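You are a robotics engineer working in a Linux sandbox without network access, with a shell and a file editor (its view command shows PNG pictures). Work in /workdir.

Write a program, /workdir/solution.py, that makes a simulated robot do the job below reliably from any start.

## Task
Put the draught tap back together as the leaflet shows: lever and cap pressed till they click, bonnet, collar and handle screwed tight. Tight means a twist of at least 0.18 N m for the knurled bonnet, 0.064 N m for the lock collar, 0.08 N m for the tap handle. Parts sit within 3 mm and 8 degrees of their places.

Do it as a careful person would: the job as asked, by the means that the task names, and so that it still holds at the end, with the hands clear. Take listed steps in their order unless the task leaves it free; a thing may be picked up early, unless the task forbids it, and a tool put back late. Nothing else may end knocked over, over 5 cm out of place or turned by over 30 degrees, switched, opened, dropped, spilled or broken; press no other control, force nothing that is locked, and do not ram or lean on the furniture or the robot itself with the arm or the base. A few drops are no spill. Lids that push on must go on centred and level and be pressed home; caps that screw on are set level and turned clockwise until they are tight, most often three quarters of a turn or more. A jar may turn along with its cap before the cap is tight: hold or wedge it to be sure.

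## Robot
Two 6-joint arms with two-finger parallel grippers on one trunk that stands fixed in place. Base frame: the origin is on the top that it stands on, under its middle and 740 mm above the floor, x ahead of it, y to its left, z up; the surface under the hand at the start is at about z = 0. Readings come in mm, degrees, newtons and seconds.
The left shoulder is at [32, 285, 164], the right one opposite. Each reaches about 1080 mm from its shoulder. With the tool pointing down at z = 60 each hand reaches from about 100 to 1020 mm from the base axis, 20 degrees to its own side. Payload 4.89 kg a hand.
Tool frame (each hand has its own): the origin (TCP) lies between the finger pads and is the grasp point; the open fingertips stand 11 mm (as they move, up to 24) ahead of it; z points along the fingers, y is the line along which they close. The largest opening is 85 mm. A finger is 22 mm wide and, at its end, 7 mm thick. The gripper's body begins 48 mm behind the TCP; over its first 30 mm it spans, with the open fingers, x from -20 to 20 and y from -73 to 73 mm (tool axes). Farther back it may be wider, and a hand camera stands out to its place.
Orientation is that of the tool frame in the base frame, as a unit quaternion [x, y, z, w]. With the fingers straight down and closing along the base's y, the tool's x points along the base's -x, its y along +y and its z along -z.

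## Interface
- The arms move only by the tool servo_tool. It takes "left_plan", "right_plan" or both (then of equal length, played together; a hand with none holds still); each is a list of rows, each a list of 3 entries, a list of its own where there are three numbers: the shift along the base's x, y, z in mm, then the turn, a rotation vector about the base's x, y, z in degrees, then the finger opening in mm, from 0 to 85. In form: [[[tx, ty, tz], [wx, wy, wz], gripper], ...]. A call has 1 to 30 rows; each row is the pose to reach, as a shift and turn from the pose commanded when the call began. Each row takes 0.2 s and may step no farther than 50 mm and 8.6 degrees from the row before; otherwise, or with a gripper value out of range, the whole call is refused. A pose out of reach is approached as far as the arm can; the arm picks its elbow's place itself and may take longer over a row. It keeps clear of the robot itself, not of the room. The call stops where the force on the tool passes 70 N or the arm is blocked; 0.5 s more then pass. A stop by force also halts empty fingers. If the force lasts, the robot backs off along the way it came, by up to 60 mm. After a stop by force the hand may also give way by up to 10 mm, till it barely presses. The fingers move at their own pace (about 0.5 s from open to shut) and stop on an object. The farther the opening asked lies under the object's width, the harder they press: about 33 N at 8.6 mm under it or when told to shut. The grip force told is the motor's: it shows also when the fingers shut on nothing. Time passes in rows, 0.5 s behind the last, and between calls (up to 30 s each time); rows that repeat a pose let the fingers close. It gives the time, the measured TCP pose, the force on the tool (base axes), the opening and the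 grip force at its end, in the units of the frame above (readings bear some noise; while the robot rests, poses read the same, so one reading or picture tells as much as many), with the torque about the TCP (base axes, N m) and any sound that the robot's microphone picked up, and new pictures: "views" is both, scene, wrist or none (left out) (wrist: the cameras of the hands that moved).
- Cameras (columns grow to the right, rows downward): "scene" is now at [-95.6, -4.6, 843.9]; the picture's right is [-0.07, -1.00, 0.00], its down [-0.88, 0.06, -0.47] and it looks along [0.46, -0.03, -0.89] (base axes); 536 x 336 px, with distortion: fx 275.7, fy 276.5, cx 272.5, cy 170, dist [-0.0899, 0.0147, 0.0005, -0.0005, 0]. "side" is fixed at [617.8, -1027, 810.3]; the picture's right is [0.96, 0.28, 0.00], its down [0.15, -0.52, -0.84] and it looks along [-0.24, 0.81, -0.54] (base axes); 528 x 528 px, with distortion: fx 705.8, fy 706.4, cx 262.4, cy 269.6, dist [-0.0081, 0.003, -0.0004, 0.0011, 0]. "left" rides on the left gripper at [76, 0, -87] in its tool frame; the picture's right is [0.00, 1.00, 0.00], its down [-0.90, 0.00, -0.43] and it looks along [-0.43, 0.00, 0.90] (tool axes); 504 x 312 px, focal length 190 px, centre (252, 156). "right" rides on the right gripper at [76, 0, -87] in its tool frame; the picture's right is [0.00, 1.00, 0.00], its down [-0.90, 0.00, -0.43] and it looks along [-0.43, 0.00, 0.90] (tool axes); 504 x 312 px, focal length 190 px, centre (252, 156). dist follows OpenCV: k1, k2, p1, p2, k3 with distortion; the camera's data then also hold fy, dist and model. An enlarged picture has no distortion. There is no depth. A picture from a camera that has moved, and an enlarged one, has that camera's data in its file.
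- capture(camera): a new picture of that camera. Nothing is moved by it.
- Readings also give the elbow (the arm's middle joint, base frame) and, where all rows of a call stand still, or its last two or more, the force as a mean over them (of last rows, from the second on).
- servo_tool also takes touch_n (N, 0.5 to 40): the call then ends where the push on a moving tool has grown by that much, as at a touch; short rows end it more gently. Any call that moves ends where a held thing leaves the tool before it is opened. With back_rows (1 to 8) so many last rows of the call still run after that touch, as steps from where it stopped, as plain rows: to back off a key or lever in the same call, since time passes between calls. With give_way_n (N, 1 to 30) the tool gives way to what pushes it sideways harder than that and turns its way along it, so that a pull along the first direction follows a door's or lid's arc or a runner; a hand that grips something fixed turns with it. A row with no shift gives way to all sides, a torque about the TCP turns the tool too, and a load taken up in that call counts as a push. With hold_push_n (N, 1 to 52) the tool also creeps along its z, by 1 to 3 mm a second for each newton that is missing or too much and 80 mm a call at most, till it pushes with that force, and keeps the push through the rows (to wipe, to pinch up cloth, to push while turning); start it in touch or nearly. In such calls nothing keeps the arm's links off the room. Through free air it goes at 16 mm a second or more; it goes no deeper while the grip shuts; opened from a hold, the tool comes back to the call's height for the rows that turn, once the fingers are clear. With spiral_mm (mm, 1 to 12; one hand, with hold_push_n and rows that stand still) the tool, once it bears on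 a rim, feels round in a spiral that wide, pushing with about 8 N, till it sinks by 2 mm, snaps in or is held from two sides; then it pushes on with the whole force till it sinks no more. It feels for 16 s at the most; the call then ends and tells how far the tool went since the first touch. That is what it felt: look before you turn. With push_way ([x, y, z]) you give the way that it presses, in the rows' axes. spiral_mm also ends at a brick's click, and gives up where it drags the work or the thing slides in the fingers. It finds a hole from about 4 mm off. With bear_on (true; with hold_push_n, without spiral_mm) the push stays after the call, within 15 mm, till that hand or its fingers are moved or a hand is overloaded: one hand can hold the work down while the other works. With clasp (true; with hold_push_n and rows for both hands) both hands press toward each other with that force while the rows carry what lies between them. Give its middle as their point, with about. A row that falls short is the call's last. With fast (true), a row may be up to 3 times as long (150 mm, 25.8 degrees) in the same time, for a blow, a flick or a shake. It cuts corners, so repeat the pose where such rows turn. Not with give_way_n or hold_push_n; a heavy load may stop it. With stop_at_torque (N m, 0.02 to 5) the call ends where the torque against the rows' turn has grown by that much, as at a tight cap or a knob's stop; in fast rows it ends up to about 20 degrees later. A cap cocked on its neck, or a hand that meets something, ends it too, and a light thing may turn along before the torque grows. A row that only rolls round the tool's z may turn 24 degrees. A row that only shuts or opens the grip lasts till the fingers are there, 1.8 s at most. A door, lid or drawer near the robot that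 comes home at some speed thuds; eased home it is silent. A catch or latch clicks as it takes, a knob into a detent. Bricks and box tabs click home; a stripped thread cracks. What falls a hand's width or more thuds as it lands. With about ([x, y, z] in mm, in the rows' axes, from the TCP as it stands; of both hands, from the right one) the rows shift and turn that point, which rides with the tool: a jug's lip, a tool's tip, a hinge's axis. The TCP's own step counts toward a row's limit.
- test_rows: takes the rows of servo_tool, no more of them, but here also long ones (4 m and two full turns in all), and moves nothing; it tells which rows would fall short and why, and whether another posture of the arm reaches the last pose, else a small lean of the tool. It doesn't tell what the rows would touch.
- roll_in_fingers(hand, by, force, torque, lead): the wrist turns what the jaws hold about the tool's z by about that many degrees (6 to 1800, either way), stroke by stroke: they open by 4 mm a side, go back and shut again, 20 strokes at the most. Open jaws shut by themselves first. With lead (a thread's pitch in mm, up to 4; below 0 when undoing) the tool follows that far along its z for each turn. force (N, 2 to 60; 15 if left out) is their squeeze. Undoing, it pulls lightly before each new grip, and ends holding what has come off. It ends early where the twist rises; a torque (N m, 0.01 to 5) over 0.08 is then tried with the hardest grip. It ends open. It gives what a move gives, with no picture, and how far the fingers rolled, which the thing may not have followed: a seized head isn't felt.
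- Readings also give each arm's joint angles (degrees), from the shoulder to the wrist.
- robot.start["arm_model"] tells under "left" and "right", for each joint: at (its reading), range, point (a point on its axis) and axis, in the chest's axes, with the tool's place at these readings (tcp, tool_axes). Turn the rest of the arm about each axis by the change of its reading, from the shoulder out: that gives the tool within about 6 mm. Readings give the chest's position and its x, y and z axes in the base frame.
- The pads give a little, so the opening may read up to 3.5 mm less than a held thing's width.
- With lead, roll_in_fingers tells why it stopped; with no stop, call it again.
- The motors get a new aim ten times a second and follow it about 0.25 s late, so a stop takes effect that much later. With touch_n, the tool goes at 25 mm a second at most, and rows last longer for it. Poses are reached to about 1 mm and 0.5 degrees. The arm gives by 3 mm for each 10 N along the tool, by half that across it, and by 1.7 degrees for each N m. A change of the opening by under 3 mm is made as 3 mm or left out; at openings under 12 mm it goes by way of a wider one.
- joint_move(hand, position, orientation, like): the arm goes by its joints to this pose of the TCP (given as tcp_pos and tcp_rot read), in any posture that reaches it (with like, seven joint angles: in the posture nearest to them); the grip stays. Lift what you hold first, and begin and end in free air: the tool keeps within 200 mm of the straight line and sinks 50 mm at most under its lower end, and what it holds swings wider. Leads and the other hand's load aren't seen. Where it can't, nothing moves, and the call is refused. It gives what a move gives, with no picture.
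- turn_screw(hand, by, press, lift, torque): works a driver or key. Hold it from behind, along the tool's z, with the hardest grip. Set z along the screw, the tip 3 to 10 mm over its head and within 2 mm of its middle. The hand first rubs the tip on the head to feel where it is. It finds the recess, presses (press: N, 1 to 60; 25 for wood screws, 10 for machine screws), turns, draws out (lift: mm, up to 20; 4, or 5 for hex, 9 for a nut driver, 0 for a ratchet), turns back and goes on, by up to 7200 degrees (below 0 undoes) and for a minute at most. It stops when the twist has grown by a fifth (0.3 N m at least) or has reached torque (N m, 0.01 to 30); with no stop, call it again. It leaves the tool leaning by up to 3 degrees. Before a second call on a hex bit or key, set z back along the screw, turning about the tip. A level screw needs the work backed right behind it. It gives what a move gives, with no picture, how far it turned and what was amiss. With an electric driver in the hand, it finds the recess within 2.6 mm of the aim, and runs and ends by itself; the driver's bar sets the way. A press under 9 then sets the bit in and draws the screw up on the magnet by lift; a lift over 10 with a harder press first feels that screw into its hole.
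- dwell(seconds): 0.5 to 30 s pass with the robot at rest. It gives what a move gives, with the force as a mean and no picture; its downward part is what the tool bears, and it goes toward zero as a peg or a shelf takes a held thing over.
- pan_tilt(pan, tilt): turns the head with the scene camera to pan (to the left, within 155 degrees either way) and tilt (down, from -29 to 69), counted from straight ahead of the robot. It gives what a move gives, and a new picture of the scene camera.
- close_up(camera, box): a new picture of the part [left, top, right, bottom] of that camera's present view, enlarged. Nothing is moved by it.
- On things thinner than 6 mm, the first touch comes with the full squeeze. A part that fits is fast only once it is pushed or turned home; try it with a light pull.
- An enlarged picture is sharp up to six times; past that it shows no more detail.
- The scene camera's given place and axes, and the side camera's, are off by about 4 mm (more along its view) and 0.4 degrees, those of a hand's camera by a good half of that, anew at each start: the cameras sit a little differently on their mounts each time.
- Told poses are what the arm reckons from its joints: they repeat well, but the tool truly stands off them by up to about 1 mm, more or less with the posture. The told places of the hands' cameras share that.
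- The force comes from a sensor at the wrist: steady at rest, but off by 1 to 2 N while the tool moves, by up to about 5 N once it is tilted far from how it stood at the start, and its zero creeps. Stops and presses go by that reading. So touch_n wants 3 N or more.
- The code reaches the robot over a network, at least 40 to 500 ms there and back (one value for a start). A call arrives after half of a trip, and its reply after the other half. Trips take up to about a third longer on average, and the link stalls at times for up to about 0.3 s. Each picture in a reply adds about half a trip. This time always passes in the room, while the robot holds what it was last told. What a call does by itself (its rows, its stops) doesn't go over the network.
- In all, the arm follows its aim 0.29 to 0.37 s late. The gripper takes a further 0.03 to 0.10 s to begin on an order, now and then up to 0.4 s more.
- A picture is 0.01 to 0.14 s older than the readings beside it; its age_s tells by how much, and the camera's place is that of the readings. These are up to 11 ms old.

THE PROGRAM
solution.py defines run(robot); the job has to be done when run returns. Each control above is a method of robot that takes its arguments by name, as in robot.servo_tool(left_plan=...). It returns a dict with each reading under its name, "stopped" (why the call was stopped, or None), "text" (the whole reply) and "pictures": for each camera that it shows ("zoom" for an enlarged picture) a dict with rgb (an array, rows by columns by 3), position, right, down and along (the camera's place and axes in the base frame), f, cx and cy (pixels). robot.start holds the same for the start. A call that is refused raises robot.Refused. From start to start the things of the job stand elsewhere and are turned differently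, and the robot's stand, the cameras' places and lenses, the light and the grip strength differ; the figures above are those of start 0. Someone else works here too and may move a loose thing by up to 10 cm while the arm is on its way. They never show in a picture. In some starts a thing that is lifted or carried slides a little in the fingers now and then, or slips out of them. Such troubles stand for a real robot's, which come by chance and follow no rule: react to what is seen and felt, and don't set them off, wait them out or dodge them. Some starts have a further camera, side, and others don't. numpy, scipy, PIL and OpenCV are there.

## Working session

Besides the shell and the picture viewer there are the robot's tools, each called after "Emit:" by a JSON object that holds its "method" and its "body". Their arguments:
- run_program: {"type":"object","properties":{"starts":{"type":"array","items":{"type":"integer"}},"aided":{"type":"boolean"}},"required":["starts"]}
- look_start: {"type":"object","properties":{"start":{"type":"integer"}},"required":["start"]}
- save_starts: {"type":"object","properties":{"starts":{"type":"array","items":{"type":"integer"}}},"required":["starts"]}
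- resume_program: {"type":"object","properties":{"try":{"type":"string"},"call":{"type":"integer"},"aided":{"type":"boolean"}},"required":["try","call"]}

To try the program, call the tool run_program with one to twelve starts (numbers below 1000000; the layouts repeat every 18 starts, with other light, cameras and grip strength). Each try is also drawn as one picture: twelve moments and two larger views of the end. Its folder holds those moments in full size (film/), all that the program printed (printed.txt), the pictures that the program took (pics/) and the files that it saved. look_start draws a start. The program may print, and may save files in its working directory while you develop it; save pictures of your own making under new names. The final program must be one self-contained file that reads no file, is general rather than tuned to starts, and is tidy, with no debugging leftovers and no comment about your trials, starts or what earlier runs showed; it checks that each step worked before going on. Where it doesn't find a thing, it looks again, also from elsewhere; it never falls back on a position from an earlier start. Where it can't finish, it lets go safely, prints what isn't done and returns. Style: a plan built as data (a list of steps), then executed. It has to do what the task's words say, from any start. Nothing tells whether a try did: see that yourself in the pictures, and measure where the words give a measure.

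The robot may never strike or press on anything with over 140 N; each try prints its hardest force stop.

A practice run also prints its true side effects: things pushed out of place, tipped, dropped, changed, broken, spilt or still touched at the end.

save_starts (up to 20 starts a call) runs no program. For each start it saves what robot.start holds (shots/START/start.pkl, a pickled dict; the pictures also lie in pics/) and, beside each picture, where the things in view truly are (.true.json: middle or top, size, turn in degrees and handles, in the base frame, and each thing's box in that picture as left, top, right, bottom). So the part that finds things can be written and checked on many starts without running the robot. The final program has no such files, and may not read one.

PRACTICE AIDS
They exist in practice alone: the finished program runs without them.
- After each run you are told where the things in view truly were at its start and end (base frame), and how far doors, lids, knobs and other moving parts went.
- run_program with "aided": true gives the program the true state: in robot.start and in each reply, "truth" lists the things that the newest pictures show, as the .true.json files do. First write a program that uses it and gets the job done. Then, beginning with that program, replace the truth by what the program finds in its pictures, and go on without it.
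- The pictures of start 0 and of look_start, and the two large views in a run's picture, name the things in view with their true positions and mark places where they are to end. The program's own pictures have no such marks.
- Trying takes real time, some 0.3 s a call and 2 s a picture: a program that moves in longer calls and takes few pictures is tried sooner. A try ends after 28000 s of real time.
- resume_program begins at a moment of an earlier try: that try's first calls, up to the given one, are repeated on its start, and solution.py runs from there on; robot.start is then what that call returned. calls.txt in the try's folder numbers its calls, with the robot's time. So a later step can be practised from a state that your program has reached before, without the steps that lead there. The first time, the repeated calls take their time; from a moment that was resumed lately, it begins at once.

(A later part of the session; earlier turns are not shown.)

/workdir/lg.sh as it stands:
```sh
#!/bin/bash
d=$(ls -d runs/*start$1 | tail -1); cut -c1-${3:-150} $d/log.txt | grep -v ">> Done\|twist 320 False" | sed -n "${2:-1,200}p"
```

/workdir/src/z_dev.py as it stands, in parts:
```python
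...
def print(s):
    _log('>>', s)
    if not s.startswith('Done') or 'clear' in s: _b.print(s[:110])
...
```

View /workdir/start0/pics/000_scene.png

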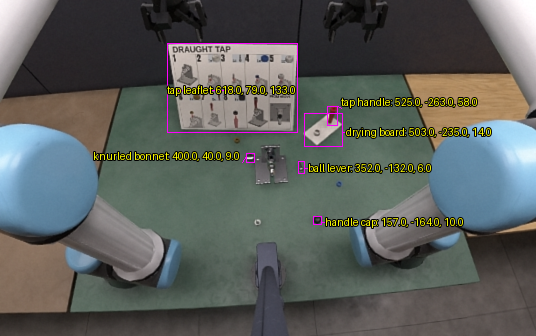

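```bash
cd /workdir && ./lg.sh 37 1,32 190; echo; ./lg.sh 46 1,50 170; echo; ./lg.sh 47 1,45 150
```

```text
[9 t8] survey {'leaflet': (array([464.5, 104.5]), np.float64(0.0)), 'tap': (array([284.5,  56.5]), np.float64(0.0)), 'board': (array([ 350.5, -145.5]), np.float64(64.0))} 8
[31 t50] neck left [274.89  71.04 118.6 ] mount [-1.17  0.49 -0.26 -0.03 -0.06 -0.09]
[55 t86] neck right [275.31  70.84 119.6 ] mount [-0.38  1.79 -4.39 -0.3   0.07 -0.07]
[62 t102] pick_out ball seat [195.72 119.45   0.3 ] 28 mid [195.96 117.54   5.  ] slant 0.7 yaw -76 score 0.78
[65 t105] pin_down mid [196.02 117.35   4.2 ] slant 0.0 yaw -78 score 0.68
[69 t111] took left yaw 105 lean 0 [-0.57 -0.   28.  ] F [ 0.7  0.1 -0.5] Tz -0.01 w 16.9 gf 24.1
[72 t114] in_fingers shift [ 0.   -0.   -0.31] lean 0.0 score 0.48
[72 t114]    true-est [0.65 0.15 0.  ] tilt 0
[73 t117]   push 4 False h -1.00  F [ 0.4  0.  -0.3] Tz 0.02 w 16.9 gf 23.2
[74 t119]   push 3.5 True h -3.30  F [0.6 0.  0.4] Tz 0.02 w 16.9 gf 23.9
[74 t119] set on -3.30 (rest -4.0) off [-0.07 -0.39] F [0.6 0.  0.4] Tz 0.02 w 16.9 gf 23.9
[79 t124] on_tap 0.51 true (array([275.,  70., 104.]), 0, 65.0) score 0.60 off [0.27 0.03] slant 0.1
[86 t138] pick_out ball lever [-36.03 -55.83   0.3 ] 28 None
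[89 t142] scan [-36.03 -55.83   9.  ] 7
[92 t147] pick_out ball lever [ 341.31 -131.16   10.3 ] 62 mid [ 361.88 -132.7    11.58] slant 96.1 yaw -117 score 0.33
[95 t152] pin_down mid [ 362.18 -132.33   15.68] slant 97.0 yaw -116 score 0.38
[99 t160] took right yaw -116 lean -112 [37.91  0.    8.93] F [-0.2  0.2 -0.5] Tz 0.01 w 8.3 gf 24.0
[104 t170] put down [ 419.8 -330.5   57. ]
[107 t174] pick_out ball lever [ 419.78 -319.77    0.3 ] 28 mid [ 420.33 -320.05    6.18] slant 96.8 yaw -90 score 0.37
[110 t179] pin_down mid [ 420.16 -321.97    5.68] slant 97.0 yaw -90 score 0.44
[114 t187] took right yaw -90 lean -45 [17.51 -0.   47.25] F [ 1.4 -2.2 -0.1] Tz 0.13 w 8.3 gf 24.0
[117 t192] in_fingers shift [ 1.63 -0.    1.61] lean 0.0 score 0.38
[117 t192]    true-est [-1.29 -0.5  -0.07] tilt 1
[118 t195]   push 4 False h -4.16  F [ 0.3  0.6 -1.8] Tz -0.05 w 8.3 gf 23.1
[119 t198]   push 3.5 True h -8.75  F [ 0.4  0.5 -0.8] Tz -0.06 w 8.3 gf 23.9
[119 t198] set on -8.75 (rest -7.0) off [0.39 0.12] F [ 0.4  0.5 -0.8] Tz -0.06 w 8.3 gf 23.9
[120 t200]   push 25 False h -22.50  F [-1.3  0.4 11.7] Tz -0.02 w 8.3 gf 24.1
[122 t203]   push 25 False h -25.23  F [-1.4 -0.2 11.3] Tz -0.01 w 8.3 gf 23.9
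[123 t204] >> ball lever: the ball lever did not click; trying again
[129 t217] put down [153.4  17.2  55.5]
[132 t221] pick_out ball lever [140.13  40.1    0.3 ] 28 mid [144.18  33.74   6.51] slant 96.9 yaw -59 score 0.39
[135 t226] pin_down mid [144.97  32.06   5.68] slant 97.0 yaw -59 score 0.39

[9 t8] survey {'leaflet': (array([460.5, 258.5]), np.float64(-16.0)), 'tap': (array([278.5, 116.5]), np.float64(0.0)), 'board': (array([360.5, -91.5]), np.float64(95.0))}
[31 t53] neck left [275.01 119.47 118.8 ] mount [ 0.49  2.68 -1.04 -0.1  -0.14 -0.11]
[55 t94] neck right [274.97 119.77 118.8 ] mount [ 0.87  2.71 -2.89  0.1  -0.23  0.01]
[61 t109] pick_out ball seat [183.36  96.7   -0.5 ] 28 mid [184.64  95.94   6.77] slant 0.2 yaw -111 score 0.67
[64 t113] pin_down mid [184.75  96.11   4.6 ] slant 0.0 yaw -121 score 0.60
[68 t121] took left yaw 60 lean -0 [-0.15 -0.   27.7 ] F [ 0.  -0.3 -0.8] Tz -0.02 w 17.3 gf 25.3
[71 t124] in_fingers shift [0.   0.   0.07] lean 0.0 score 0.41
[71 t124]    true-est [-0.88  0.37  0.53] tilt 0
[72 t127]   push 4 False h -1.57  F [ 0.1 -0.4 -0.6] Tz 0.02 w 17.3 gf 25.7
[73 t129]   push 3.5 True h -3.37  F [0.3 0.4 0.7] Tz -0.01 w 17.3 gf 25.4
[73 t129] set on -3.37 (rest -4.0) off [-0.23 -0.45] F [0.3 0.4 0.7] Tz -0.01 w 17.3 gf 25.4
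[78 t135] on_tap 0.81 true (array([275., 120., 104.]), 0, 11.0) score 0.58 off [ 0.09 -0.29] slant 0.0
[81 t139] pick_out ball lever [357.82  10.89  -0.5 ] 28 mid [356.8    7.94   4.97] slant 97.1 yaw -117 score 0.43
[84 t144] pin_down mid [356.75   7.96   5.4 ] slant 97.0 yaw -117 score 0.43
[89 t153] >> ball lever: the fingers did not close on the ball lever; looking again
[92 t155] pick_out ball lever [356.8    7.94  -0.5 ] 28 mid [356.96   7.64   4.85] slant 96.9 yaw -117 score 0.42
[96 t165] pin_down mid [357.02   7.41   6.05] slant 97.0 yaw -117 score 0.43
[101 t174] >> ball lever: the fingers did not close on the ball lever; looking again
[104 t179] pick_out ball lever [356.96   7.64  -0.5 ] 28 mid [357.38   7.15   4.74] slant 96.8 yaw -119 score 0.49
[107 t185] pin_down mid [357.55   7.07   5.04] slant 97.0 yaw -118 score 0.41
[112 t194] >> ball lever: the fingers did not close on the ball lever; looking again
[115 t199] pick_out ball lever [357.38   7.15  -0.5 ] 28 mid [357.94   7.11   4.6 ] slant 96.8 yaw -120 score 0.45
[119 t210] pin_down mid [358.12   7.     5.06] slant 97.0 yaw -120 score 0.44
[124 t220] >> ball lever: the fingers did not close on the ball lever; looking again
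[127 t224] scan [357.82  10.89   9.  ] 6
[132 t235] pick_out ball lever [356.97 -88.23   9.5 ] 62 None
[137 t246] scan [384.97 119.77   0.  ] 6
[140 t251] pick_out ball lever [298.47 119.77   7.5 ] 62 None
[147 t259] survey {'leaflet': (array([456.97, 261.77]), np.float64(-16.0)), 'tap': (array([274.97, 119.77]), np.float64(0.0)), 'board': (array([356.97, -88.23]), np.float
[150 t267] scan [170. 290.   0.] 8
[155 t276] scan [ 170. -290.    0.] 8
[158 t280] scan [120.   0.   0.] 8
[164 t293] scan [ 20. 150.   0.] 9
[164 t293] scan [114.03 377.82   9.  ] 9
[171 t307] scan [  20. -150.    0.] 9
[177 t318] scan [400. 280.   0.] 9
[182 t325] scan [ 400. -280.    0.] 9
[185 t330] scan [280.   0.   0.] 9
[190 t339] scan [260. 460.   0.] 9
[195 t347] scan [ 260. -460.    0.] 9
[202 t352] survey {'leaflet': (array([456.97, 261.77]), np.float64(-16.0)), 'tap': (array([274.97, 119.77]), np.float64(0.0)), 'board': (array([356.97, -88.23]), np.float
[202 t352] >> Stopped: the ball lever cannot be found within reach. Not done: press in the ball lever; put on the bearing cup; screw on the bonnet; screw on the lock coll
[202 t352] real 233 s, cpu 20 s

[9 t7] survey {'leaflet': (array([492.5, 108.5]), np.float64(5.0)), 'tap': (array([274.5,  72.5]), np.float64(0.0)), 'board': (array([ 312.5, -129.5])
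[31 t43] neck left [274.5  70.4 118.9] mount [ 0.67 -0.93  3.14 -0.14  0.18  0.11]
[55 t77] neck right [275.35  70.46 118.2 ] mount [ 0.53 -0.02  2.75 -0.04 -0.02 -0.18]
[58 t80] pick_out ball seat [ 313.35 -131.54    8.9 ] 62 mid [ 334.65 -193.56   18.36] slant 89.6 yaw -7 score 0.26
[62 t90] pin_down mid [ 338.63 -188.08   18.2 ] slant 90.0 yaw -9 score 0.36
[67 t97] >> ball seat: the fingers did not close on the ball seat; looking again
[71 t103] pick_out ball seat [ 334.65 -193.56    8.9 ] 28 mid [ 335.09 -194.91   18.54] slant 90.2 yaw -6 score 0.61
[77 t115] pin_down mid [ 337.7  -188.93   18.75] slant 98.1 yaw -6 score 0.63
[82 t122] >> ball seat: the fingers did not close on the ball seat; looking again
[86 t128] pick_out ball seat [ 335.09 -194.91    8.9 ] 28 mid [ 334.83 -194.88   18.6 ] slant 90.4 yaw -6 score 0.59
[92 t140] pin_down mid [ 338.62 -189.05   18.2 ] slant 90.0 yaw -6 score 0.34
[97 t147] >> ball seat: the fingers did not close on the ball seat; looking again
[101 t153] pick_out ball seat [ 334.83 -194.88    8.9 ] 28 mid [ 335.05 -195.02   18.33] slant 90.2 yaw -6 score 0.60
[107 t164] pin_down mid [ 338.46 -188.43   18.2 ] slant 90.0 yaw -7 score 0.37
[112 t172] >> ball seat: the fingers did not close on the ball seat; looking again
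[116 t178] pick_out ball seat [ 335.05 -195.02    8.9 ] 28 mid [ 335.03 -195.13   18.38] slant 90.4 yaw -6 score 0.60
[120 t185] pin_down mid [ 337.99 -188.73   18.78] slant 98.7 yaw -6 score 0.45
[125 t192] >> ball seat: the fingers did not close on the ball seat; looking again
[129 t198] pick_out ball seat [ 335.03 -195.13    8.9 ] 28 mid [ 334.75 -194.88   19.01] slant 90.5 yaw -6 score 0.59
[135 t210] pin_down mid [ 338.44 -188.75   18.2 ] slant 90.0 yaw -6 score 0.36
[140 t217] >> ball seat: the fingers did not close on the ball seat; looking again
[144 t223] pick_out ball seat [ 334.75 -194.88    8.9 ] 28 mid [ 334.83 -194.8    18.72] slant 90.3 yaw -6 score 0.60
[150 t235] pin_down mid [ 338.32 -188.73   18.2 ] slant 90.0 yaw -7 score 0.35
[155 t242] >> ball seat: the fingers did not close on the ball seat; looking again
[159 t249] pick_out ball seat [ 334.83 -194.8     8.9 ] 28 mid [ 334.92 -195.     18.19] slant 90.4 yaw -6 score 0.59
[165 t260] pin_down mid [ 338.41 -188.87   18.2 ] slant 90.0 yaw -8 score 0.34
[170 t268] >> ball seat: the fingers did not close on the ball seat; looking again
[173 t272] scan [ 335.05 -195.02   18.33] 8
[178 t279] scan [385.35  70.46   0.  ] 8
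[181 t284] pick_out ball seat [298.85  70.46   6.9 ] 62 None
[188 t291] survey {'leaflet': (array([493.35, 106.46]), np.float64(5.0)), 'tap': (array([275.35,  70.46]), np.float64(0.0)), 'board': (array([ 313.35,
[191 t295] scan [170. 290.   0.] 8
[194 t298] pick_out ball seat [222.3  291.54  -1.1 ] 28 mid [222.91 290.71   5.56] slant 1.1 yaw -163 score 0.79
[197 t302] pin_down mid [223.16 290.56   4.01] slant 0.0 yaw 158 score 0.65
[201 t308] took left yaw -30 lean 15 [-7.18 -0.   26.23] F [-0.7 -0.1  0.6] Tz -0.01 w 16.6 gf 35.9
[206 t317] put down [140.4  80.3  56.8]
[209 t322] pick_out ball seat [140.3   80.31  -1.1 ] 28 mid [139.85  80.49   5.71] slant 0.9 yaw -93 score 0.79
[212 t324] pin_down mid [139.87  81.2    4.01] slant 0.0 yaw -103 score 0.65
[216 t330] took left yaw 75 lean -0 [-0.29  0.   28.5 ] F [-0.1  0.1  1.3] Tz -0.01 w 17.3 gf 36.0
[219 t332] in_fingers shift [-0.   -0.   -0.62] lean 0.0 score 0.45
[219 t332]    true-est [ 1.15 -0.17  0.02] tilt 1
[220 t335]   push 4 False h -1.38  F [ 0.1 -0.1  1.1] Tz 0.03 w 17.3 gf 35.9
[221 t337]   push 3.5 True h -3.38  F [-0.1  0.3  1.7] Tz 0.02 w 17.3 gf 35.9
[221 t337] set on -3.38 (rest -4.0) off [ 0.34 -0.04] F [-0.1  0.3  1.7] Tz 0.02 w 17.3 gf 35.9
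[226 t341] on_tap 1.84 true (array([275.,  70., 104.]), 0, 24.0) score 0.62 off [-0.03  0.21] slant 0.0
```

```bash
cd /workdir && for s in 37 44 41; do echo == $s; grep -h "twist\|took\|on_tap\|set on" runs/033_start$s/log.txt | sed -n '/took.*w 2[89]\|took.*w 30/,$p' | cut -c1-130; done; for d in runs/03*; do echo -n "$d "; grep -h "took" $d/log.txt 2>/dev/null| head -1 | sed 's/.*gf//'; echo; done | grep -v '^$' | awk '{print $2}' | sort -n | tr '\n' ' '
```

```text
== 37
[185 t312] took left yaw 75 lean -15 [ 6.57  0.   25.49] F [ 0.5 -0.2 -0.3] Tz 0.03 w 29.9 gf 23.5
[200 t334] took left yaw 105 lean 0 [-0.11  0.   25.72] F [ 0.2  0.2 -1. ] Tz -0.01 w 29.6 gf 23.8
[205 t344] set on -1.65 (rest -2.5) off [0.   0.02] F [-0.5  0.  -0.3] Tz 0.01 w 29.6 gf 23.8
[208 t356]   twist 320 False h -3.5 F [-3.7 -3.1 -0.4] Tz 0.03 w 29.6 gf 23.3 
[214 t370]   twist 320 False h -4.3 F [ 0.  -4.3 -0.5] Tz 0.02 w 29.6 gf 23.6 
[218 t381]   twist 320 False h -6.0 F [-3.5 -3.7 -0.5] Tz 0.03 w 29.6 gf 24.1 
[222 t392]   twist 320 False h -7.7 F [-2.7 -3.  -0.4] Tz 0.03 w 29.9 gf 23.8 
[226 t403]   twist 320 False h -8.7 F [-2.8 -3.2 -0.3] Tz 0.12 w 29.9 gf 23.7 
[230 t411]   twist 36 True h -8.7 F [-0.4  0.5 -0.5] Tz -0.15 w 29.1 gf 23.9 
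[235 t418]   twist 17 True h -9.4 F [ 0.5  0.3 -0.3] Tz -0.11 w 29.6 gf 23.8 
[236 t421]   twist 20 False h -9.5 F [ 0.4  0.1 -0.2] Tz 0.16 w 29.9 gf 24.0 
[241 t426] on_tap -1.27 true (array([275.,  70., 118.]), 0, 105.0) score 0.61 off [0.07 0.3 ] slant 0.2
[252 t443] took left yaw -30 lean 0 [ 0.18 -0.   25.82] F [ 0.2  0.4 -1.1] Tz -0.02 w 19.5 gf 23.9
[258 t455] set on 18.06 (rest 16.8) off [-0.35 -0.03] F [-0.2  0.2  0. ] Tz 0.01 w 19.5 gf 23.7
[261 t466]   twist 320 False h 16.5 F [-3.9  1.1  3.3] Tz 0.01 w 19.2 gf 24.2 
[268 t481]   twist 320 False h 14.1 F [-3.2 -3.3 -0.4] Tz 0.03 w 20.0 gf 24.1 
[272 t492]   twist 320 False h 13.3 F [-3.  -3.3 -0.4] Tz 0.01 w 19.5 gf 23.6 
[276 t503]   twist 320 False h 11.8 F [-3.7 -3.1 -0.1] Tz 0.01 w 19.2 gf 24.0 
[280 t512]   twist 166 True h 10.8 F [ 0.1  0.3 -0.5] Tz -0.09 w 19.5 gf 24.0 
[285 t520]   twist 8 True h 10.5 F [ 0.4  0.6 -0.3] Tz -0.08 w 20.0 gf 23.3 
[286 t523]   twist 20 False h 10.4 F [ 0.5  0.4 -0.6] Tz 0.04 w 19.5 gf 24.0 
[291 t528] on_tap -0.81 true (array([275.,  70., 134.]), 0, 103.0) score 0.72 off [0.18 0.01] slant 0.1
[303 t550] took right yaw -105 lean -0 [ 0.36 -0.   78.47] F [-1.6  0.2 -1.4] Tz 0.00 w 22.9 gf 24.0
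[310 t568] set on 25.34 (rest 27.2) off [ 0.04 -0.39] F [-2.4  0.8 -0.3] Tz 0.01 w 22.9 gf 23.7
[313 t579]   twist 320 False h 23.8 F [-1.4  0.2  2.2] Tz 0.04 w 22.9 gf 23.9 
[320 t593]   twist 320 False h 24.5 F [-1.3  0.  -0.6] Tz 0.03 w 22.9 gf 23.5 
[324 t604]   twist 320 False h 23.2 F [-0.6 -0.2  0.4] Tz 0.02 w 22.1 gf 24.3 
[328 t614]   twist 320 False h 22.3 F [-1.7 -0.1 -0.5] Tz 0.02 w 22.9 gf 23.7 
[332 t625]   twist 320 False h 20.7 F [-1.5  0.6  0. ] Tz 0.02 w 22.9 gf 23.5 
[336 t633]   twist 104 True h 20.0 F [-0.8 -0.2 -0.4] Tz -0.07 w 22.9 gf 23.6 
[340 t639]   twist 8 True h 19.4 F [-1.3 -0.1  0.1] Tz -0.11 w 22.9 gf 23.8 
[341 t642]   twist 20 False h 19.3 F [-1.6 -0.1  0.1] Tz 0.18 w 22.9 gf 23.9 
[346 t648] on_tap -1.44 true (array([275.,  70., 187.]), 0, -66.0) score 0.45 off [-0.4   0.09] slant 0.1
[360 t675] took left yaw 45 lean 15 [-6.04  0.   26.14] F [ 0.   0.9 -1.1] Tz 0.00 w 23.7 gf 23.8
[375 t699] took left yaw 75 lean -0 [ 0.14  0.   27.32] F [ 0.2  0.1 -0.7] Tz 0.00 w 23.9 gf 23.4
[380 t708] set on 109.06 (rest 109.5) off [ 0.26 -0.26] F [0.5 0.2 0.4] Tz 0.01 w 23.9 gf 23.3
[387 t716] on_tap -1.38 true (array([275.,  70., 236.]), 0, -163.0) score 0.65 off [-0.12  0.22] slant 1.1
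== 44
[169 t263] took right yaw 120 lean 0 [-0.04  0.   25.56] F [-0.5 -0.3 -0.5] Tz 0.00 w 30.0 gf 22.0
[174 t274] set on -2.95 (rest -2.5) off [-0.12  0.21] F [-0.7  0.1  0.9] Tz 0.02 w 30.0 gf 21.9
[177 t284]   twist 320 False h -4.7 F [-0.5 -0.1  3.7] Tz 0.06 w 30.0 gf 21.7 
[183 t297]   twist 320 False h -5.4 F [-0.2  3.   0.9] Tz 0.04 w 30.0 gf 21.7 
[187 t307]   twist 320 False h -6.1 F [0.2 3.  0.5] Tz 0.04 w 29.6 gf 22.4 
[191 t316]   twist 320 False h -7.2 F [0.6 0.3 1.1] Tz 0.04 w 29.6 gf 21.9 
[195 t327]   twist 320 False h -8.7 F [-0.2 -0.1  0.6] Tz 0.15 w 29.2 gf 21.9 
[199 t334]   twist 28 True h -9.1 F [-0.3 -0.2  0.5] Tz -0.11 w 29.6 gf 21.6 
[203 t338]   twist 6 True h -9.4 F [0.  0.  0.7] Tz -0.12 w 29.6 gf 21.9 
[204 t340]   twist 20 False h -9.5 F [-0.1 -0.1  0.3] Tz 0.09 w 29.6 gf 21.6 
[209 t345] on_tap -0.77 true (array([325., -30., 118.]), 0, -89.0) score 0.53 off [-0.05 -0.04] slant 0.1
[219 t358] took right yaw 180 lean -0 [ 0.18  0.   25.59] F [-0.1 -0.2 -0.5] Tz 0.01 w 19.6 gf 21.5
[224 t365] set on 16.25 (rest 16.8) off [-0.07  0.06] F [-0.2 -1.2  0.6] Tz 0.01 w 19.6 gf 22.3
[227 t376]   twist 320 False h 14.7 F [-1.  -0.2  3.8] Tz 0.04 w 19.6 gf 21.4 
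[234 t389]   twist 320 False h 13.8 F [-0.3 -0.4  0.2] Tz 0.03 w 19.6 gf 21.8 
[238 t399]   twist 320 False h 12.3 F [-0.6 -0.2  0.8] Tz 0.04 w 20.0 gf 21.9 
[242 t409]   twist 320 False h 11.7 F [-0.1 -0.1  0.5] Tz 0.04 w 19.6 gf 21.7 
[246 t417]   twist 164 True h 10.7 F [-0.8  0.1  0.4] Tz -0.06 w 19.6 gf 22.2 
[250 t423]   twist 8 True h 10.6 F [ 0.  -0.1  0.5] Tz -0.07 w 20.0 gf 22.3 
[251 t425]   twist 20 False h 10.5 F [-0.3  0.1  0.9] Tz 0.05 w 19.6 gf 21.7 
[256 t429] on_tap -0.7 true (array([325., -30., 134.]), 0, 32.0) score 0.58 off [-0.04 -0.01] slant 0.0
[266 t444] took right yaw 165 lean -0 [ 0.05  0.   78.33] F [-0.3  0.  -0.8] Tz 0.01 w 22.0 gf 21.9
[271 t452] set on 26.30 (rest 27.2) off [-0.38 -0.08] F [-0.3  0.1  0.7] Tz 0.03 w 22.0 gf 21.7
[274 t462]   twist 320 False h 24.7 F [-0.4  0.   3.9] Tz 0.05 w 22.0 gf 21.7 
[281 t476]   twist 320 False h 24.6 F [-0.4  0.7  0.5] Tz 0.03 w 22.8 gf 21.5 
[285 t486]   twist 320 False h 23.0 F [-0.8 -0.3  0.3] Tz 0.04 w 22.8 gf 21.9 
[289 t496]   twist 320 False h 22.2 F [-0.5  0.2  0.3] Tz 0.04 w 22.8 gf 21.8 
[293 t506]   twist 320 False h 20.7 F [-0.6 -0.2  0.5] Tz 0.04 w 22.0 gf 21.2 
[297 t513]   twist 103 True h 20.0 F [-0.6 -0.3  0.4] Tz -0.08 w 22.4 gf 21.9 
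[301 t520]   twist 16 True h 19.3 F [-0.1  0.   0.1] Tz -0.10 w 22.4 gf 21.6 
[302 t522]   twist 20 False h 19.2 F [-0.4  0.4  0.3] Tz 0.21 w 22.4 gf 21.7 
[307 t528] on_tap -1.37 true (array([325., -30., 187.]), 0, 2.0) score 0.44 off [-0.28 -0.  ] slant 0.1
[317 t541] took right yaw 165 lean -0 [-0.31  0.   28.  ] F [-0.5 -0.2  0.3] Tz 0.03 w 24.0 gf 21.6
[322 t554] set on 108.57 (rest 109.5) off [-0.99 -0.54] F [ 1.9  2.4 -0.1] Tz 0.03 w 24.0 gf 22.0
[329 t561] on_tap -0.79 true (array([325., -30., 236.]), 0, -106.0) score 0.57 off [-0.09 -0.07] slant 0.0
== 41
[171 t259] took left yaw 135 lean 0 [-0.15  0.   25.44] F [ 0.7 -0.2 -0.7] Tz 0.00 w 30.0 gf 26.0
[176 t270] set on -3.74 (rest -2.5) off [-0.14  0.11] F [0.2 0.6 0.6] Tz 0.02 w 30.0 gf 26.0
[179 t281]   twist 320 False h -4.9 F [0.5 0.4 3.4] Tz 0.05 w 30.0 gf 25.9 
[186 t296]   twist 320 False h -4.6 F [ 0.  -0.2  1.1] Tz 0.04 w 29.7 gf 25.8 
[190 t307]   twist 320 False h -6.1 F [ 0.2 -0.3  0.4] Tz 0.06 w 29.7 gf 25.6 
[194 t318]   twist 320 False h -7.6 F [ 0.7 -0.9  0.8] Tz 0.04 w 29.7 gf 26.2 
[198 t329]   twist 320 False h -8.4 F [0.7 0.1 1.4] Tz 0.18 w 29.7 gf 26.0 
[202 t337]   twist 26 True h -8.8 F [ 0.2 -0.6  1.3] Tz -0.20 w 29.7 gf 26.1 
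[207 t343]   twist 8 True h -9.6 F [ 1.1 -0.6  1. ] Tz -0.10 w 29.7 gf 25.9 
[208 t345]   twist 20 False h -9.5 F [ 0.9 -0.2  0.8] Tz 0.14 w 29.7 gf 26.3 
[213 t350] on_tap -0.83 true (array([325.,  20., 118.]), 0, -57.0) score 0.59 off [-0.05  0.12] slant 0.5
[223 t365] took left yaw 135 lean -0 [-0.22  0.   25.94] F [0.1 0.2 0.5] Tz 0.00 w 19.6 gf 25.8
[228 t374] set on 16.28 (rest 16.8) off [-0.24  0.12] F [ 0.  -0.3  0.9] Tz 0.04 w 19.6 gf 25.3
[231 t386]   twist 320 False h 14.8 F [0.6 0.4 3. ] Tz 0.03 w 19.6 gf 25.2 
[237 t399]   twist 320 False h 14.3 F [ 0.3 -0.2  0.7] Tz 0.03 w 19.6 gf 26.3 
[241 t410]   twist 320 False h 13.0 F [-2.3 -0.3  1.6] Tz 0.04 w 19.9 gf 25.9 
[245 t420]   twist 320 False h 11.4 F [ 1.7 -3.9  0.3] Tz 0.03 w 19.3 gf 25.8 
[249 t429]   twist 168 True h 10.8 F [-0.2  3.   1.3] Tz -0.04 w 19.6 gf 25.9 
[253 t436]   twist 9 True h 10.8 F [0.2 0.  0.6] Tz -0.05 w 19.9 gf 25.7 
[254 t439]   twist 20 False h 10.8 F [0.6 0.  0.4] Tz 0.09 w 19.6 gf 25.7 
[259 t443] on_tap -0.8 true (array([325.,  20., 134.]), 0, 160.0) score 0.68 off [ 0.13 -0.17] slant 0.0
[272 t467] took right yaw -120 lean 0 [-0.24  0.   78.86] F [0.2 0.3 0.2] Tz -0.03 w 22.4 gf 25.6
[279 t485] set on 26.00 (rest 27.2) off [ 0.52 -0.1 ] F [-1.4  1.   0.8] Tz 0.00 w 22.7 gf 26.2
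[282 t496]   twist 320 False h 24.5 F [ 0.1 -0.1  4.2] Tz 0.01 w 22.7 gf 25.4 
[289 t511]   twist 320 False h 24.6 F [ 0.5 -0.1  0.1] Tz 0.01 w 22.1 gf 25.3 
[293 t522]   twist 320 False h 23.1 F [0.  0.3 0.6] Tz 0.01 w 22.7 gf 25.8 
[297 t532]   twist 320 False h 21.7 F [0.2 0.3 0.8] Tz 0.02 w 22.7 gf 26.0 
[301 t543]   twist 320 False h 20.8 F [0.4 0.2 0.8] Tz 0.01 w 22.7 gf 26.1 
[305 t551]   twist 109 True h 20.0 F [-0.1 -0.6  1.1] Tz -0.08 w 22.1 gf 25.2 
[309 t558]   twist 10 True h 19.4 F [-0.3  0.   0.6] Tz -0.12 w 22.4 gf 25.8 
[310 t560]   twist 20 False h 19.2 F [0.8 0.5 1. ] Tz 0.21 w 22.7 gf 25.5 
[315 t567] on_tap -0.69 true (array([325.,  20., 187.]), 0, -31.0) score 0.54 off [-0.15 -0.1 ] slant 0.2
[325 t581] took right yaw 210 lean -0 [ 0.05  0.   27.76] F [-0.1  0.3 -0.1] Tz -0.01 w 23.5 gf 25.7
[330 t590] set on 108.87 (rest 109.5) off [0.04 0.1 ] F [ 0.2 -0.3  1.5] Tz 0.01 w 23.5 gf 25.8
[337 t598] on_tap -1.42 true (array([325.,  20., 236.]), 0, -114.0) score 0.64 off [-0.09 -0.01] slant 0.7
     20.8 22.3 23.7 23.7 24.1 25.3 25.6 26.7 29.8 33.0 35.4 35.9 36.3 40.9 41.0 44.7 
```

```bash
cd /workdir && sed -n '193,206p' runs/033_start44/calls.txt | cut -c1-200; grep -n "push\|set on" runs/033_start44/log.txt | head -12 | cut -c1-150
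cat > solution.py <<'EOF'
import numpy as np
from scipy.spatial.transform import Rotation as Rot
def run(robot):
    def step(a, n=1, g=0, **k):
        r = robot.servo_tool(right_plan=[[[0,0,0],[0,0,-a*(i+1)/n],g] for i in range(n)], **k)
        q = Rot.from_quat(r['right_tcp_rot']).as_matrix()
        return '%.0f:%.2f' % (-np.degrees(np.arctan2(q[1,1], q[0,1])), r['right_ft_torque'][2])
    print(step(0))
    print('steps', ' '.join(step(4) for _ in range(14)))
    print('rest', ' '.join(step(0, 3) for _ in range(3)))
    print('open', step(0, 1, 39), 'shut', step(0))
    print('steps', ' '.join(step(4) for _ in range(10)))
    print('open', step(0, 1, 39), 'shut', step(0))
    print('back', ' '.join(step(-4) for _ in range(10)))
    print('open', step(0, 1, 39), 'shut', step(0))
    print('steps', ' '.join(step(4) for _ in range(14)))
EOF
```

```text
193 321.0 s servo_tool
194 322.0 s servo_tool
195 326.7 s servo_tool
196 328.0 s servo_tool
197 331.5 s servo_tool
198 332.6 s servo_tool
199 333.8 s servo_tool
200 334.7 s servo_tool
201 335.8 s servo_tool
202 336.8 s servo_tool
203 338.1 s servo_tool
204 340.2 s servo_tool
205 341.3 s servo_tool
206 343.1 s servo_tool
17:[82 t114]   push 4 False h -1.56  F [-0.8 -0.3  0.5] Tz 0.02 w 16.8 gf 21.6
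18:[83 t116]   push 3.5 True h -3.36  F [-0.6 -0.1  0.3] Tz 0.02 w 16.8 gf 21.5
19:[83 t116] set on -3.36 (rest -4.0) off [0.53 0.21] F [-0.6 -0.1  0.3] Tz 0.02 w 16.8 gf 21.5
27:[104 t155]   push 4 False h -4.50  F [-1.9 -1.5 -0.6] Tz -0.10 w 8.4 gf 21.8
28:[105 t157]   push 3.5 True h -8.00  F [-1.5 -1.8 -0.1] Tz -0.14 w 8.4 gf 22.0
29:[105 t157] set on -8.00 (rest -7.0) off [0.09 0.43] F [-1.5 -1.8 -0.1] Tz -0.14 w 8.4 gf 22.0
30:[106 t159]   push 25 False h -23.56  F [-1.4 -1.5 12.1] Tz -0.16 w 8.4 gf 22.3
31:[108 t162]   push 25 False h -26.81  F [-2.   0.2 12.1] Tz -0.14 w 8.4 gf 21.8
39:[130 t204]   push 4 False h -5.15  F [1.2 1.2 1.2] Tz -0.23 w 8.4 gf 21.8
40:[131 t207]   push 3.5 True h -8.60  F [1.  1.5 2. ] Tz -0.23 w 8.4 gf 21.8
41:[131 t207] set on -8.60 (rest -7.0) off [-0.04 -0.4 ] F [1.  1.5 2. ] Tz -0.23 w 8.4 gf 21.8
43:[132 t209]   push 25 False h -24.22 heard: snap F [1.4 2.2 8.5] Tz -0.23 w 8.4 gf 22.3
```

Emit:
{"method": "resume_program", "body": {"try": "033_start44", "call": 198}}

```text
start 44: the program ran to its end; ended at 385 s after 58 calls; force stops 0; side effects: tap bonnet is still touched; picture: runs/034_start44/film.png
truly, at the start (base frame, mm): ball seat middle [470.0, -96.0, 5.0], turned 111.0 degrees; bearing cup middle [480.0, -21.0, 5.0], turned 117.0 degrees; ball lever middle [197.0, -58.0, 6.0], turned -90.0 degrees; knurled bonnet middle [332.0, -120.0, 9.0], turned 11.0 degrees; lock collar middle [235.0, 28.0, 5.0], turned 13.0 degrees; tap handle middle [392.0, -276.0, 58.0], turned -123.0 degrees; handle cap middle [312.0, -256.0, 10.0], turned -100.0 degrees; tap leaflet middle [613.0, 58.0, 133.0], turned -90.0 degrees; drying board middle [411.0, -247.0, 14.0], turned -123.0 degrees
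truly, at the end (base frame, mm): ball seat middle [325.0, -30.0, 103.0], turned 117.0 degrees; bearing cup middle [325.0, -30.0, 119.0], turned 99.0 degrees; ball lever middle [325.0, -30.0, 122.0], turned 120.0 degrees; knurled bonnet middle [325.0, -30.0, 118.0], turned -93.0 degrees; lock collar middle [235.0, 28.0, 5.0], turned 13.0 degrees; tap handle middle [392.0, -276.0, 58.0], turned -123.0 degrees; handle cap middle [312.0, -256.0, 10.0], turned -100.0 degrees; drying board middle [411.0, -247.0, 14.0], turned -123.0 degrees; tap leaflet middle [613.0, 58.0, 133.0], turned -90.0 degrees
71:0.00
steps 74:0.15 79:0.16 82:0.17 86:0.16 90:0.18 94:0.21 99:0.20 102:0.20 106:0.20 110:0.17 114:0.14 118:0.14 122:0.19 126:0.18
rest 126:0.12 126:0.10 126:0.13
open 127:0.00 shut 126:-0.02
steps 130:0.20 134:0.19 138:0.18 142:0.14 146:0.17 150:0.19 154:0.20 158:0.21 162:0.20 167:0.15
open 167:0.01 shut 167:0.00
back 163:-0.09 159:-0.09 155:-0.03 151:-0.10 147:-0.10 143:-0.10 139:-0.09 135:-0.12 131:-0.09 127:-0.08
open 127:0.01 shut 127:0.00
steps 130:0.17 135:0.20 138:0.19 142:0.17 146:0.18 150:0.19 154:0.17 158:0.14 163:0.07 166:0.19 171:0.19 174:0.23 178:0.16 -177:0.16
```

```bash
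cd /workdir && cat > solution.py <<'EOF'
import numpy as np
from scipy.spatial.transform import Rotation as Rot
def run(robot):
    def step(a, n=1, g=0, **k):
        r = robot.servo_tool(right_plan=[[[0,0,-max(a,0)*1.5/360*(i+1)/n*(n>1)],[0,0,-a*(i+1)/n],g] for i in range(n)], views='wrist', **k)
        q = Rot.from_quat(r['right_tcp_rot']).as_matrix()
        y = [t['yaw'] for t in r.get('truth', []) if 'bonnet' in t['name']]
        return '%.0f/%s:%.2f' % (-np.degrees(np.arctan2(q[1,1], q[0,1])), '%.0f' % -y[0] if y else '?', r['right_ft_torque'][2])
    print(step(0))
    print('pre', step(200, 12))
    print('steps', ' '.join(step(10, 2) for _ in range(12)))
    print('open', step(0, 1, 39), step(-200, 10, 39), 'shut', step(0))
    print('steps', ' '.join(step(6, 2) for _ in range(14)))
    print('open', step(0, 1, 39), 'shut', step(0))
    print('back', ' '.join(step(-6, 2) for _ in range(8)))
    print('open', step(0, 1, 39), 'shut', step(0))
    print('steps', ' '.join(step(6, 2) for _ in range(10)))
    print('fast', step(40, 3), step(40, 3))
EOF
```

```text
(no output)
```

Emit:
{"method": "resume_program", "body": {"try": "033_start44", "call": 194, "aided": true}}

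```text
start 44: the program ran to its end; ended at 389 s after 55 calls; force stops 0; side effects: tap bonnet is still touched; picture: runs/035_start44/film.png
truly, at the start (base frame, mm): ball seat middle [470.0, -96.0, 5.0], turned 111.0 degrees; bearing cup middle [480.0, -21.0, 5.0], turned 117.0 degrees; ball lever middle [197.0, -58.0, 6.0], turned -90.0 degrees; knurled bonnet middle [332.0, -120.0, 9.0], turned 11.0 degrees; lock collar middle [235.0, 28.0, 5.0], turned 13.0 degrees; tap handle middle [392.0, -276.0, 58.0], turned -123.0 degrees; handle cap middle [312.0, -256.0, 10.0], turned -100.0 degrees; tap leaflet middle [613.0, 58.0, 133.0], turned -90.0 degrees; drying board middle [411.0, -247.0, 14.0], turned -123.0 degrees
truly, at the end (base frame, mm): ball seat middle [325.0, -30.0, 103.0], turned 117.0 degrees; bearing cup middle [325.0, -30.0, 119.0], turned 94.0 degrees; ball lever middle [325.0, -30.0, 122.0], turned 118.0 degrees; knurled bonnet middle [325.0, -30.0, 118.0], turned -91.0 degrees; lock collar middle [235.0, 28.0, 5.0], turned 13.0 degrees; tap handle middle [392.0, -276.0, 58.0], turned -123.0 degrees; handle cap middle [312.0, -256.0, 10.0], turned -100.0 degrees; drying board middle [411.0, -247.0, 14.0], turned -123.0 degrees; tap leaflet middle [613.0, 58.0, 133.0], turned -90.0 degrees
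71/110:0.02
pre -89/-50:0.08
steps -79/-43:0.06 -69/-33:0.05 -59/-23:0.06 -49/-13:0.08 -40/-3:0.10 -29/7:0.10 -20/17:0.10 -10/27:0.12 1/37:0.11 10/46:0.15 21/55:0.13 31/64:0.16
open 31/64:0.02 -169/64:0.02 shut -169/64:0.07
steps -164/69:0.15 -158/76:0.10 -152/81:0.19 -145/83:0.15 -140/84:0.15 -134/84:0.09 -128/85:0.17 -121/87:0.10 -116/88:0.19 -109/89:0.14 -104/89:0.18 -98/91:0.19 -92/92:0.19 -85/93:0.16
open -85/93:0.01 shut -85/93:0.02
back -91/91:-0.08 -97/91:-0.07 -103/89:-0.09 -109/84:-0.08 -115/78:-0.09 -121/73:-0.08 -127/66:-0.11 -133/60:-0.07
open -133/60:0.01 shut -133/60:0.02
steps -127/63:0.16 -122/68:0.15 -116/73:0.17 -110/78:0.18 -104/83:0.18 -97/84:0.17 -91/85:0.13 -85/85:0.16 -80/87:0.19 -74/89:0.18
fast -34/90:0.15 6/91:0.10
```

```bash
cd /workdir && for d in runs/03[23]*; do g=$(grep -h "took" $d/log.txt | head -1 | sed 's/.*gf//'); echo -n "${d#runs/} gf$g: "; sed -n '/took.*w \(2[89]\|30\)/,/on_tap/p' $d/log.txt | grep twist | sed 's/.*twist \([-0-9]*\) \([TF]\).*Tz \([-0-9.]*\).*/\1\2:\3/' | tr '\n' ' '; echo; done
```

```text
032_start37 gf 23.7: 
032_start39 gf 35.4: 320F:0.03 320F:0.02 320F:0.03 320F:0.03 320F:0.16 26T:-0.17 2T:-0.13 20F:0.20 
032_start40 gf 26.7: 320F:0.05 320F:0.04 320F:0.02 320F:0.04 320F:0.16 16T:-0.22 -1T:-0.09 20F:0.13 
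032_start45 gf 41.0: 320F:0.03 320F:0.02 320F:0.03 320F:0.03 320F:0.14 21T:-0.22 0T:-0.19 20F:0.23 
033_start37 gf 24.1: 320F:0.03 320F:0.02 320F:0.03 320F:0.03 320F:0.12 36T:-0.15 17T:-0.11 20F:0.16 
033_start41 gf 25.6: 320F:0.05 320F:0.04 320F:0.06 320F:0.04 320F:0.18 26T:-0.20 8T:-0.10 20F:0.14 
033_start42 gf 23.7: 320F:0.05 320F:0.03 320F:0.04 320F:0.04 320F:0.19 18T:-0.21 34T:-0.13 10T:-0.11 20F:0.15 
033_start43 gf 40.9: 
033_start44 gf 22.3: 320F:0.06 320F:0.04 320F:0.04 320F:0.04 320F:0.15 28T:-0.11 6T:-0.12 20F:0.09 
033_start46 gf 25.3: 
033_start47 gf 35.9: 
033_start48 gf 33.0: 
033_start49 gf 29.8: 320F:0.03 320F:0.00 320F:0.02 320F:-0.01 320F:0.15 17T:-0.20 1T:-0.11 20F:0.15 
033_start50 gf 36.3: 
033_start51 gf 44.7: 320F:0.04 320F:0.03 320F:0.03 320F:0.04 320F:0.16 21T:-0.19 0T:-0.12 20F:0.23 
033_start52 gf 20.8: 320F:0.04 320F:0.05 320F:0.05 320F:0.04 320F:0.18 22T:-0.17 1T:-0.11 20F:0.20 
```

```bash
cd /workdir && sed -n '/took.*w \(2[89]\|30\)/,/on_tap/p' runs/033_start51/log.txt | cut -c1-110
```

```text
[150 t234] took left yaw -150 lean 0 [ 0.17 -0.   25.09] F [-0.6  0.2 -0.1] Tz -0.02 w 30.0 gf 45.4
[154 t243] in_fingers shift [-0.   -0.    0.72] lean 0.0 score 0.46
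[154 t243]    true-est [ 0.37 -0.33 -0.81] tilt 0
[155 t248]   push 4 False h -0.01 heard: snap F [-0.4  0.3  0.9] Tz 0.01 w 30.0 gf 45.2
[156 t251]   push 3.5 True h -4.41 heard: snap F [0.1 0.4 1.1] Tz 0.03 w 30.0 gf 44.8
[156 t251] set on -4.41 (rest -2.5) off [0.02 0.68] F [0.1 0.4 1.1] Tz 0.03 w 30.0 gf 44.8
[159 t262]   twist 320 False h -5.8 F [-0.1  4.8  4.3] Tz 0.04 w 30.0 gf 44.7 
[166 t276]   twist 320 False h -4.8 F [2.8 3.7 0.4] Tz 0.03 w 30.0 gf 44.9 
[170 t287]   twist 320 False h -6.1 F [ 2.   2.  -0.4] Tz 0.03 w 29.6 gf 44.7 
[174 t297]   twist 320 False h -7.6 F [2.4 3.1 0.1] Tz 0.04 w 29.6 gf 45.2 
[178 t308]   twist 320 False h -9.1 F [-0.3  3.6  0.7] Tz 0.16 w 29.6 gf 45.0 
[182 t315]   twist 21 True h -9.2 F [0.3 0.2 0.2] Tz -0.19 w 29.2 gf 44.6 
[187 t321]   twist 0 True h -9.4 F [ 0.2 -0.6  0.4] Tz -0.12 w 29.6 gf 44.8 
[188 t323]   twist 20 False h -9.4 F [-0.4 -0.1  1. ] Tz 0.23 w 29.6 gf 44.6 
[193 t328] on_tap -1.02 true (array([225., -30., 118.]), 0, -103.0) score 0.56 off [0.04 0.38] slant 0.6
```

```bash
cd /workdir && sed -i 's/right_/left_/g' solution.py
```

```text
(no output)
```

Emit:
{"method": "resume_program", "body": {"try": "033_start51", "call": 177, "aided": true}}

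```text
start 51: the program ran to its end; ended at 375 s after 55 calls; force stops 0; side effects: tap bonnet is still touched; picture: runs/036_start51/film.png
truly, at the start (base frame, mm): ball seat middle [370.0, 54.0, 5.0], turned -28.0 degrees; bearing cup middle [243.0, 68.0, 5.0], turned -21.0 degrees; ball lever middle [222.0, 132.0, 6.0], turned -152.0 degrees; knurled bonnet middle [47.0, 97.0, 9.0], turned -170.0 degrees; lock collar middle [372.0, 168.0, 5.0], turned 64.0 degrees; tap handle middle [291.0, -250.0, 58.0], turned -82.0 degrees; handle cap middle [140.0, -44.0, 10.0], turned -99.0 degrees; tap leaflet middle [537.0, 62.0, 133.0], turned -93.0 degrees; drying board middle [286.0, -215.0, 14.0], turned -82.0 degrees
truly, at the end (base frame, mm): ball seat middle [225.0, -30.0, 103.0], turned -27.0 degrees; bearing cup middle [225.0, -30.0, 119.0], turned -54.0 degrees; ball lever middle [225.0, -30.0, 122.0], turned 31.0 degrees; knurled bonnet middle [225.0, -30.0, 118.0], turned -114.0 degrees; lock collar middle [372.0, 168.0, 5.0], turned 64.0 degrees; tap handle middle [291.0, -250.0, 58.0], turned -82.0 degrees; handle cap middle [140.0, -44.0, 10.0], turned -99.0 degrees; drying board middle [286.0, -215.0, 14.0], turned -82.0 degrees; tap leaflet middle [537.0, 62.0, 133.0], turned -93.0 degrees
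164/114:-0.02
pre 4/-46:0.07
steps 14/-36:0.07 24/-26:0.07 34/-17:0.08 44/-6:0.10 54/2:0.04 64/11:0.13 74/20:0.13 84/30:0.11 94/40:0.10 103/50:0.11 114/59:0.13 123/69:0.16
open 124/69:0.00 -77/69:0.00 shut -76/69:0.02
steps -71/75:0.17 -65/81:0.19 -59/86:0.20 -53/93:0.20 -47/98:0.23 -41/103:0.21 -35/108:0.22 -29/113:0.27 -23/114:0.40 -17/114:0.26 -11/114:0.22 -5/114:0.49 1/114:0.36 7/114:0.22
open 8/114:0.01 shut 8/114:0.00
back 2/109:-0.15 -4/103:-0.11 -10/97:-0.12 -16/91:-0.11 -22/85:-0.09 -28/79:-0.08 -34/73:-0.09 -40/67:-0.09
open -40/67:0.01 shut -40/67:0.00
steps -35/69:0.15 -29/74:0.14 -23/80:0.16 -17/85:0.18 -10/91:0.19 -5/96:0.19 1/101:0.21 7/106:0.21 13/111:0.23 19/114:0.47
fast 59/114:0.36 99/114:0.17
```

```bash
cd /workdir && cat > solution.py <<'EOF'
import numpy as np
from scipy.spatial.transform import Rotation as Rot
def run(robot):
    def yaw():
        r = robot.capture(camera='right'); y = [t['yaw'] for t in r.get('truth', []) if 'bonnet' in t['name']]
        return '%.0f' % -y[0] if y else '?'
    def step(a, n=1, g=0, **k):
        r = robot.servo_tool(right_plan=[[[0,0,0],[0,0,-a*(i+1)/n],g] for i in range(n)], **k)
        return '%s:%.2f' % (yaw(), r['right_ft_torque'][2])
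    def undo():
        step(0, 1, 39); step(-200, 10, 39); step(0); a = step(-70, 10); step(0, 1, 39); step(70, 4, 39); step(0); return a
    print(step(0))
    print('slow', ' '.join(step(40, 20) for _ in range(5)))
    print('undo', undo())
    print('mid', ' '.join(step(40, 5) for _ in range(5)))
    print('undo', undo())
    print('fast', step(200, 9))
    step(0, 1, 39); step(-200, 10, 39); step(0)
    print('fast', step(200, 9))
    print('undo', undo())
    r = robot.roll_in_fingers(hand='right', by=180, force=60, torque=.3, lead=1.5)
    print([l for l in r['text'].splitlines() if 'joint' not in l and 'left' not in l][:30], yaw())
EOF
```

```text
(no output)
```

Emit:
{"method": "resume_program", "body": {"try": "033_start44", "call": 198, "aided": true}}

```text
start 44: the program ran to its end; ended at 421 s after 76 calls; force stops 0; side effects: none; picture: runs/037_start44/film.png
truly, at the start (base frame, mm): ball seat middle [470.0, -96.0, 5.0], turned 111.0 degrees; bearing cup middle [480.0, -21.0, 5.0], turned 117.0 degrees; ball lever middle [197.0, -58.0, 6.0], turned -90.0 degrees; knurled bonnet middle [332.0, -120.0, 9.0], turned 11.0 degrees; lock collar middle [235.0, 28.0, 5.0], turned 13.0 degrees; tap handle middle [392.0, -276.0, 58.0], turned -123.0 degrees; handle cap middle [312.0, -256.0, 10.0], turned -100.0 degrees; tap leaflet middle [613.0, 58.0, 133.0], turned -90.0 degrees; drying board middle [411.0, -247.0, 14.0], turned -123.0 degrees
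truly, at the end (base frame, mm): ball lever middle [325.0, -30.0, 122.0], turned 117.0 degrees; knurled bonnet middle [325.0, -30.0, 118.0], turned -104.0 degrees; lock collar middle [235.0, 28.0, 5.0], turned 13.0 degrees; tap handle middle [392.0, -276.0, 58.0], turned -123.0 degrees; handle cap middle [312.0, -256.0, 10.0], turned -100.0 degrees; drying board middle [411.0, -247.0, 14.0], turned -123.0 degrees; tap leaflet middle [613.0, 58.0, 133.0], turned -90.0 degrees
64:0.00
slow 86:0.16 92:0.18 98:0.17 103:0.20 105:0.08
undo 103:-0.08
mid 105:0.28 105:0.13 105:0.14 105:0.19 105:0.23
undo 100:-0.10
fast 104:0.22
fast 105:0.26
undo 100:-0.09
['clock: 420.7', 'right_tcp_pos: [325.1, -30.8, 133.8]', 'right_tcp_rot: [0.304, 0.953, 0.0, 0.001]', 'right_ft_force: [-0.6, 0.1, 0.3]', 'right_mean force: [-0.37, 0.2, 0.44]', 'right_ft_torque: [-0.04, -0.08, 0.04]', 'right_width: 45.2', 'right_finger_force: 0.0', 'right_elbow: [71.9, -400.9, 588.0]', 'chest position: [0.0, 0.0, 163.9]', 'chest axes: [[1.0, 0.0, 0.0], [0.0, 1.0, 0.0], [0.0, 0.0, 1.0]]', 'head pan, tilt: [0.0, 68.7]', 'fingers rolled: 180.0', 'strokes: 2'] 104
```

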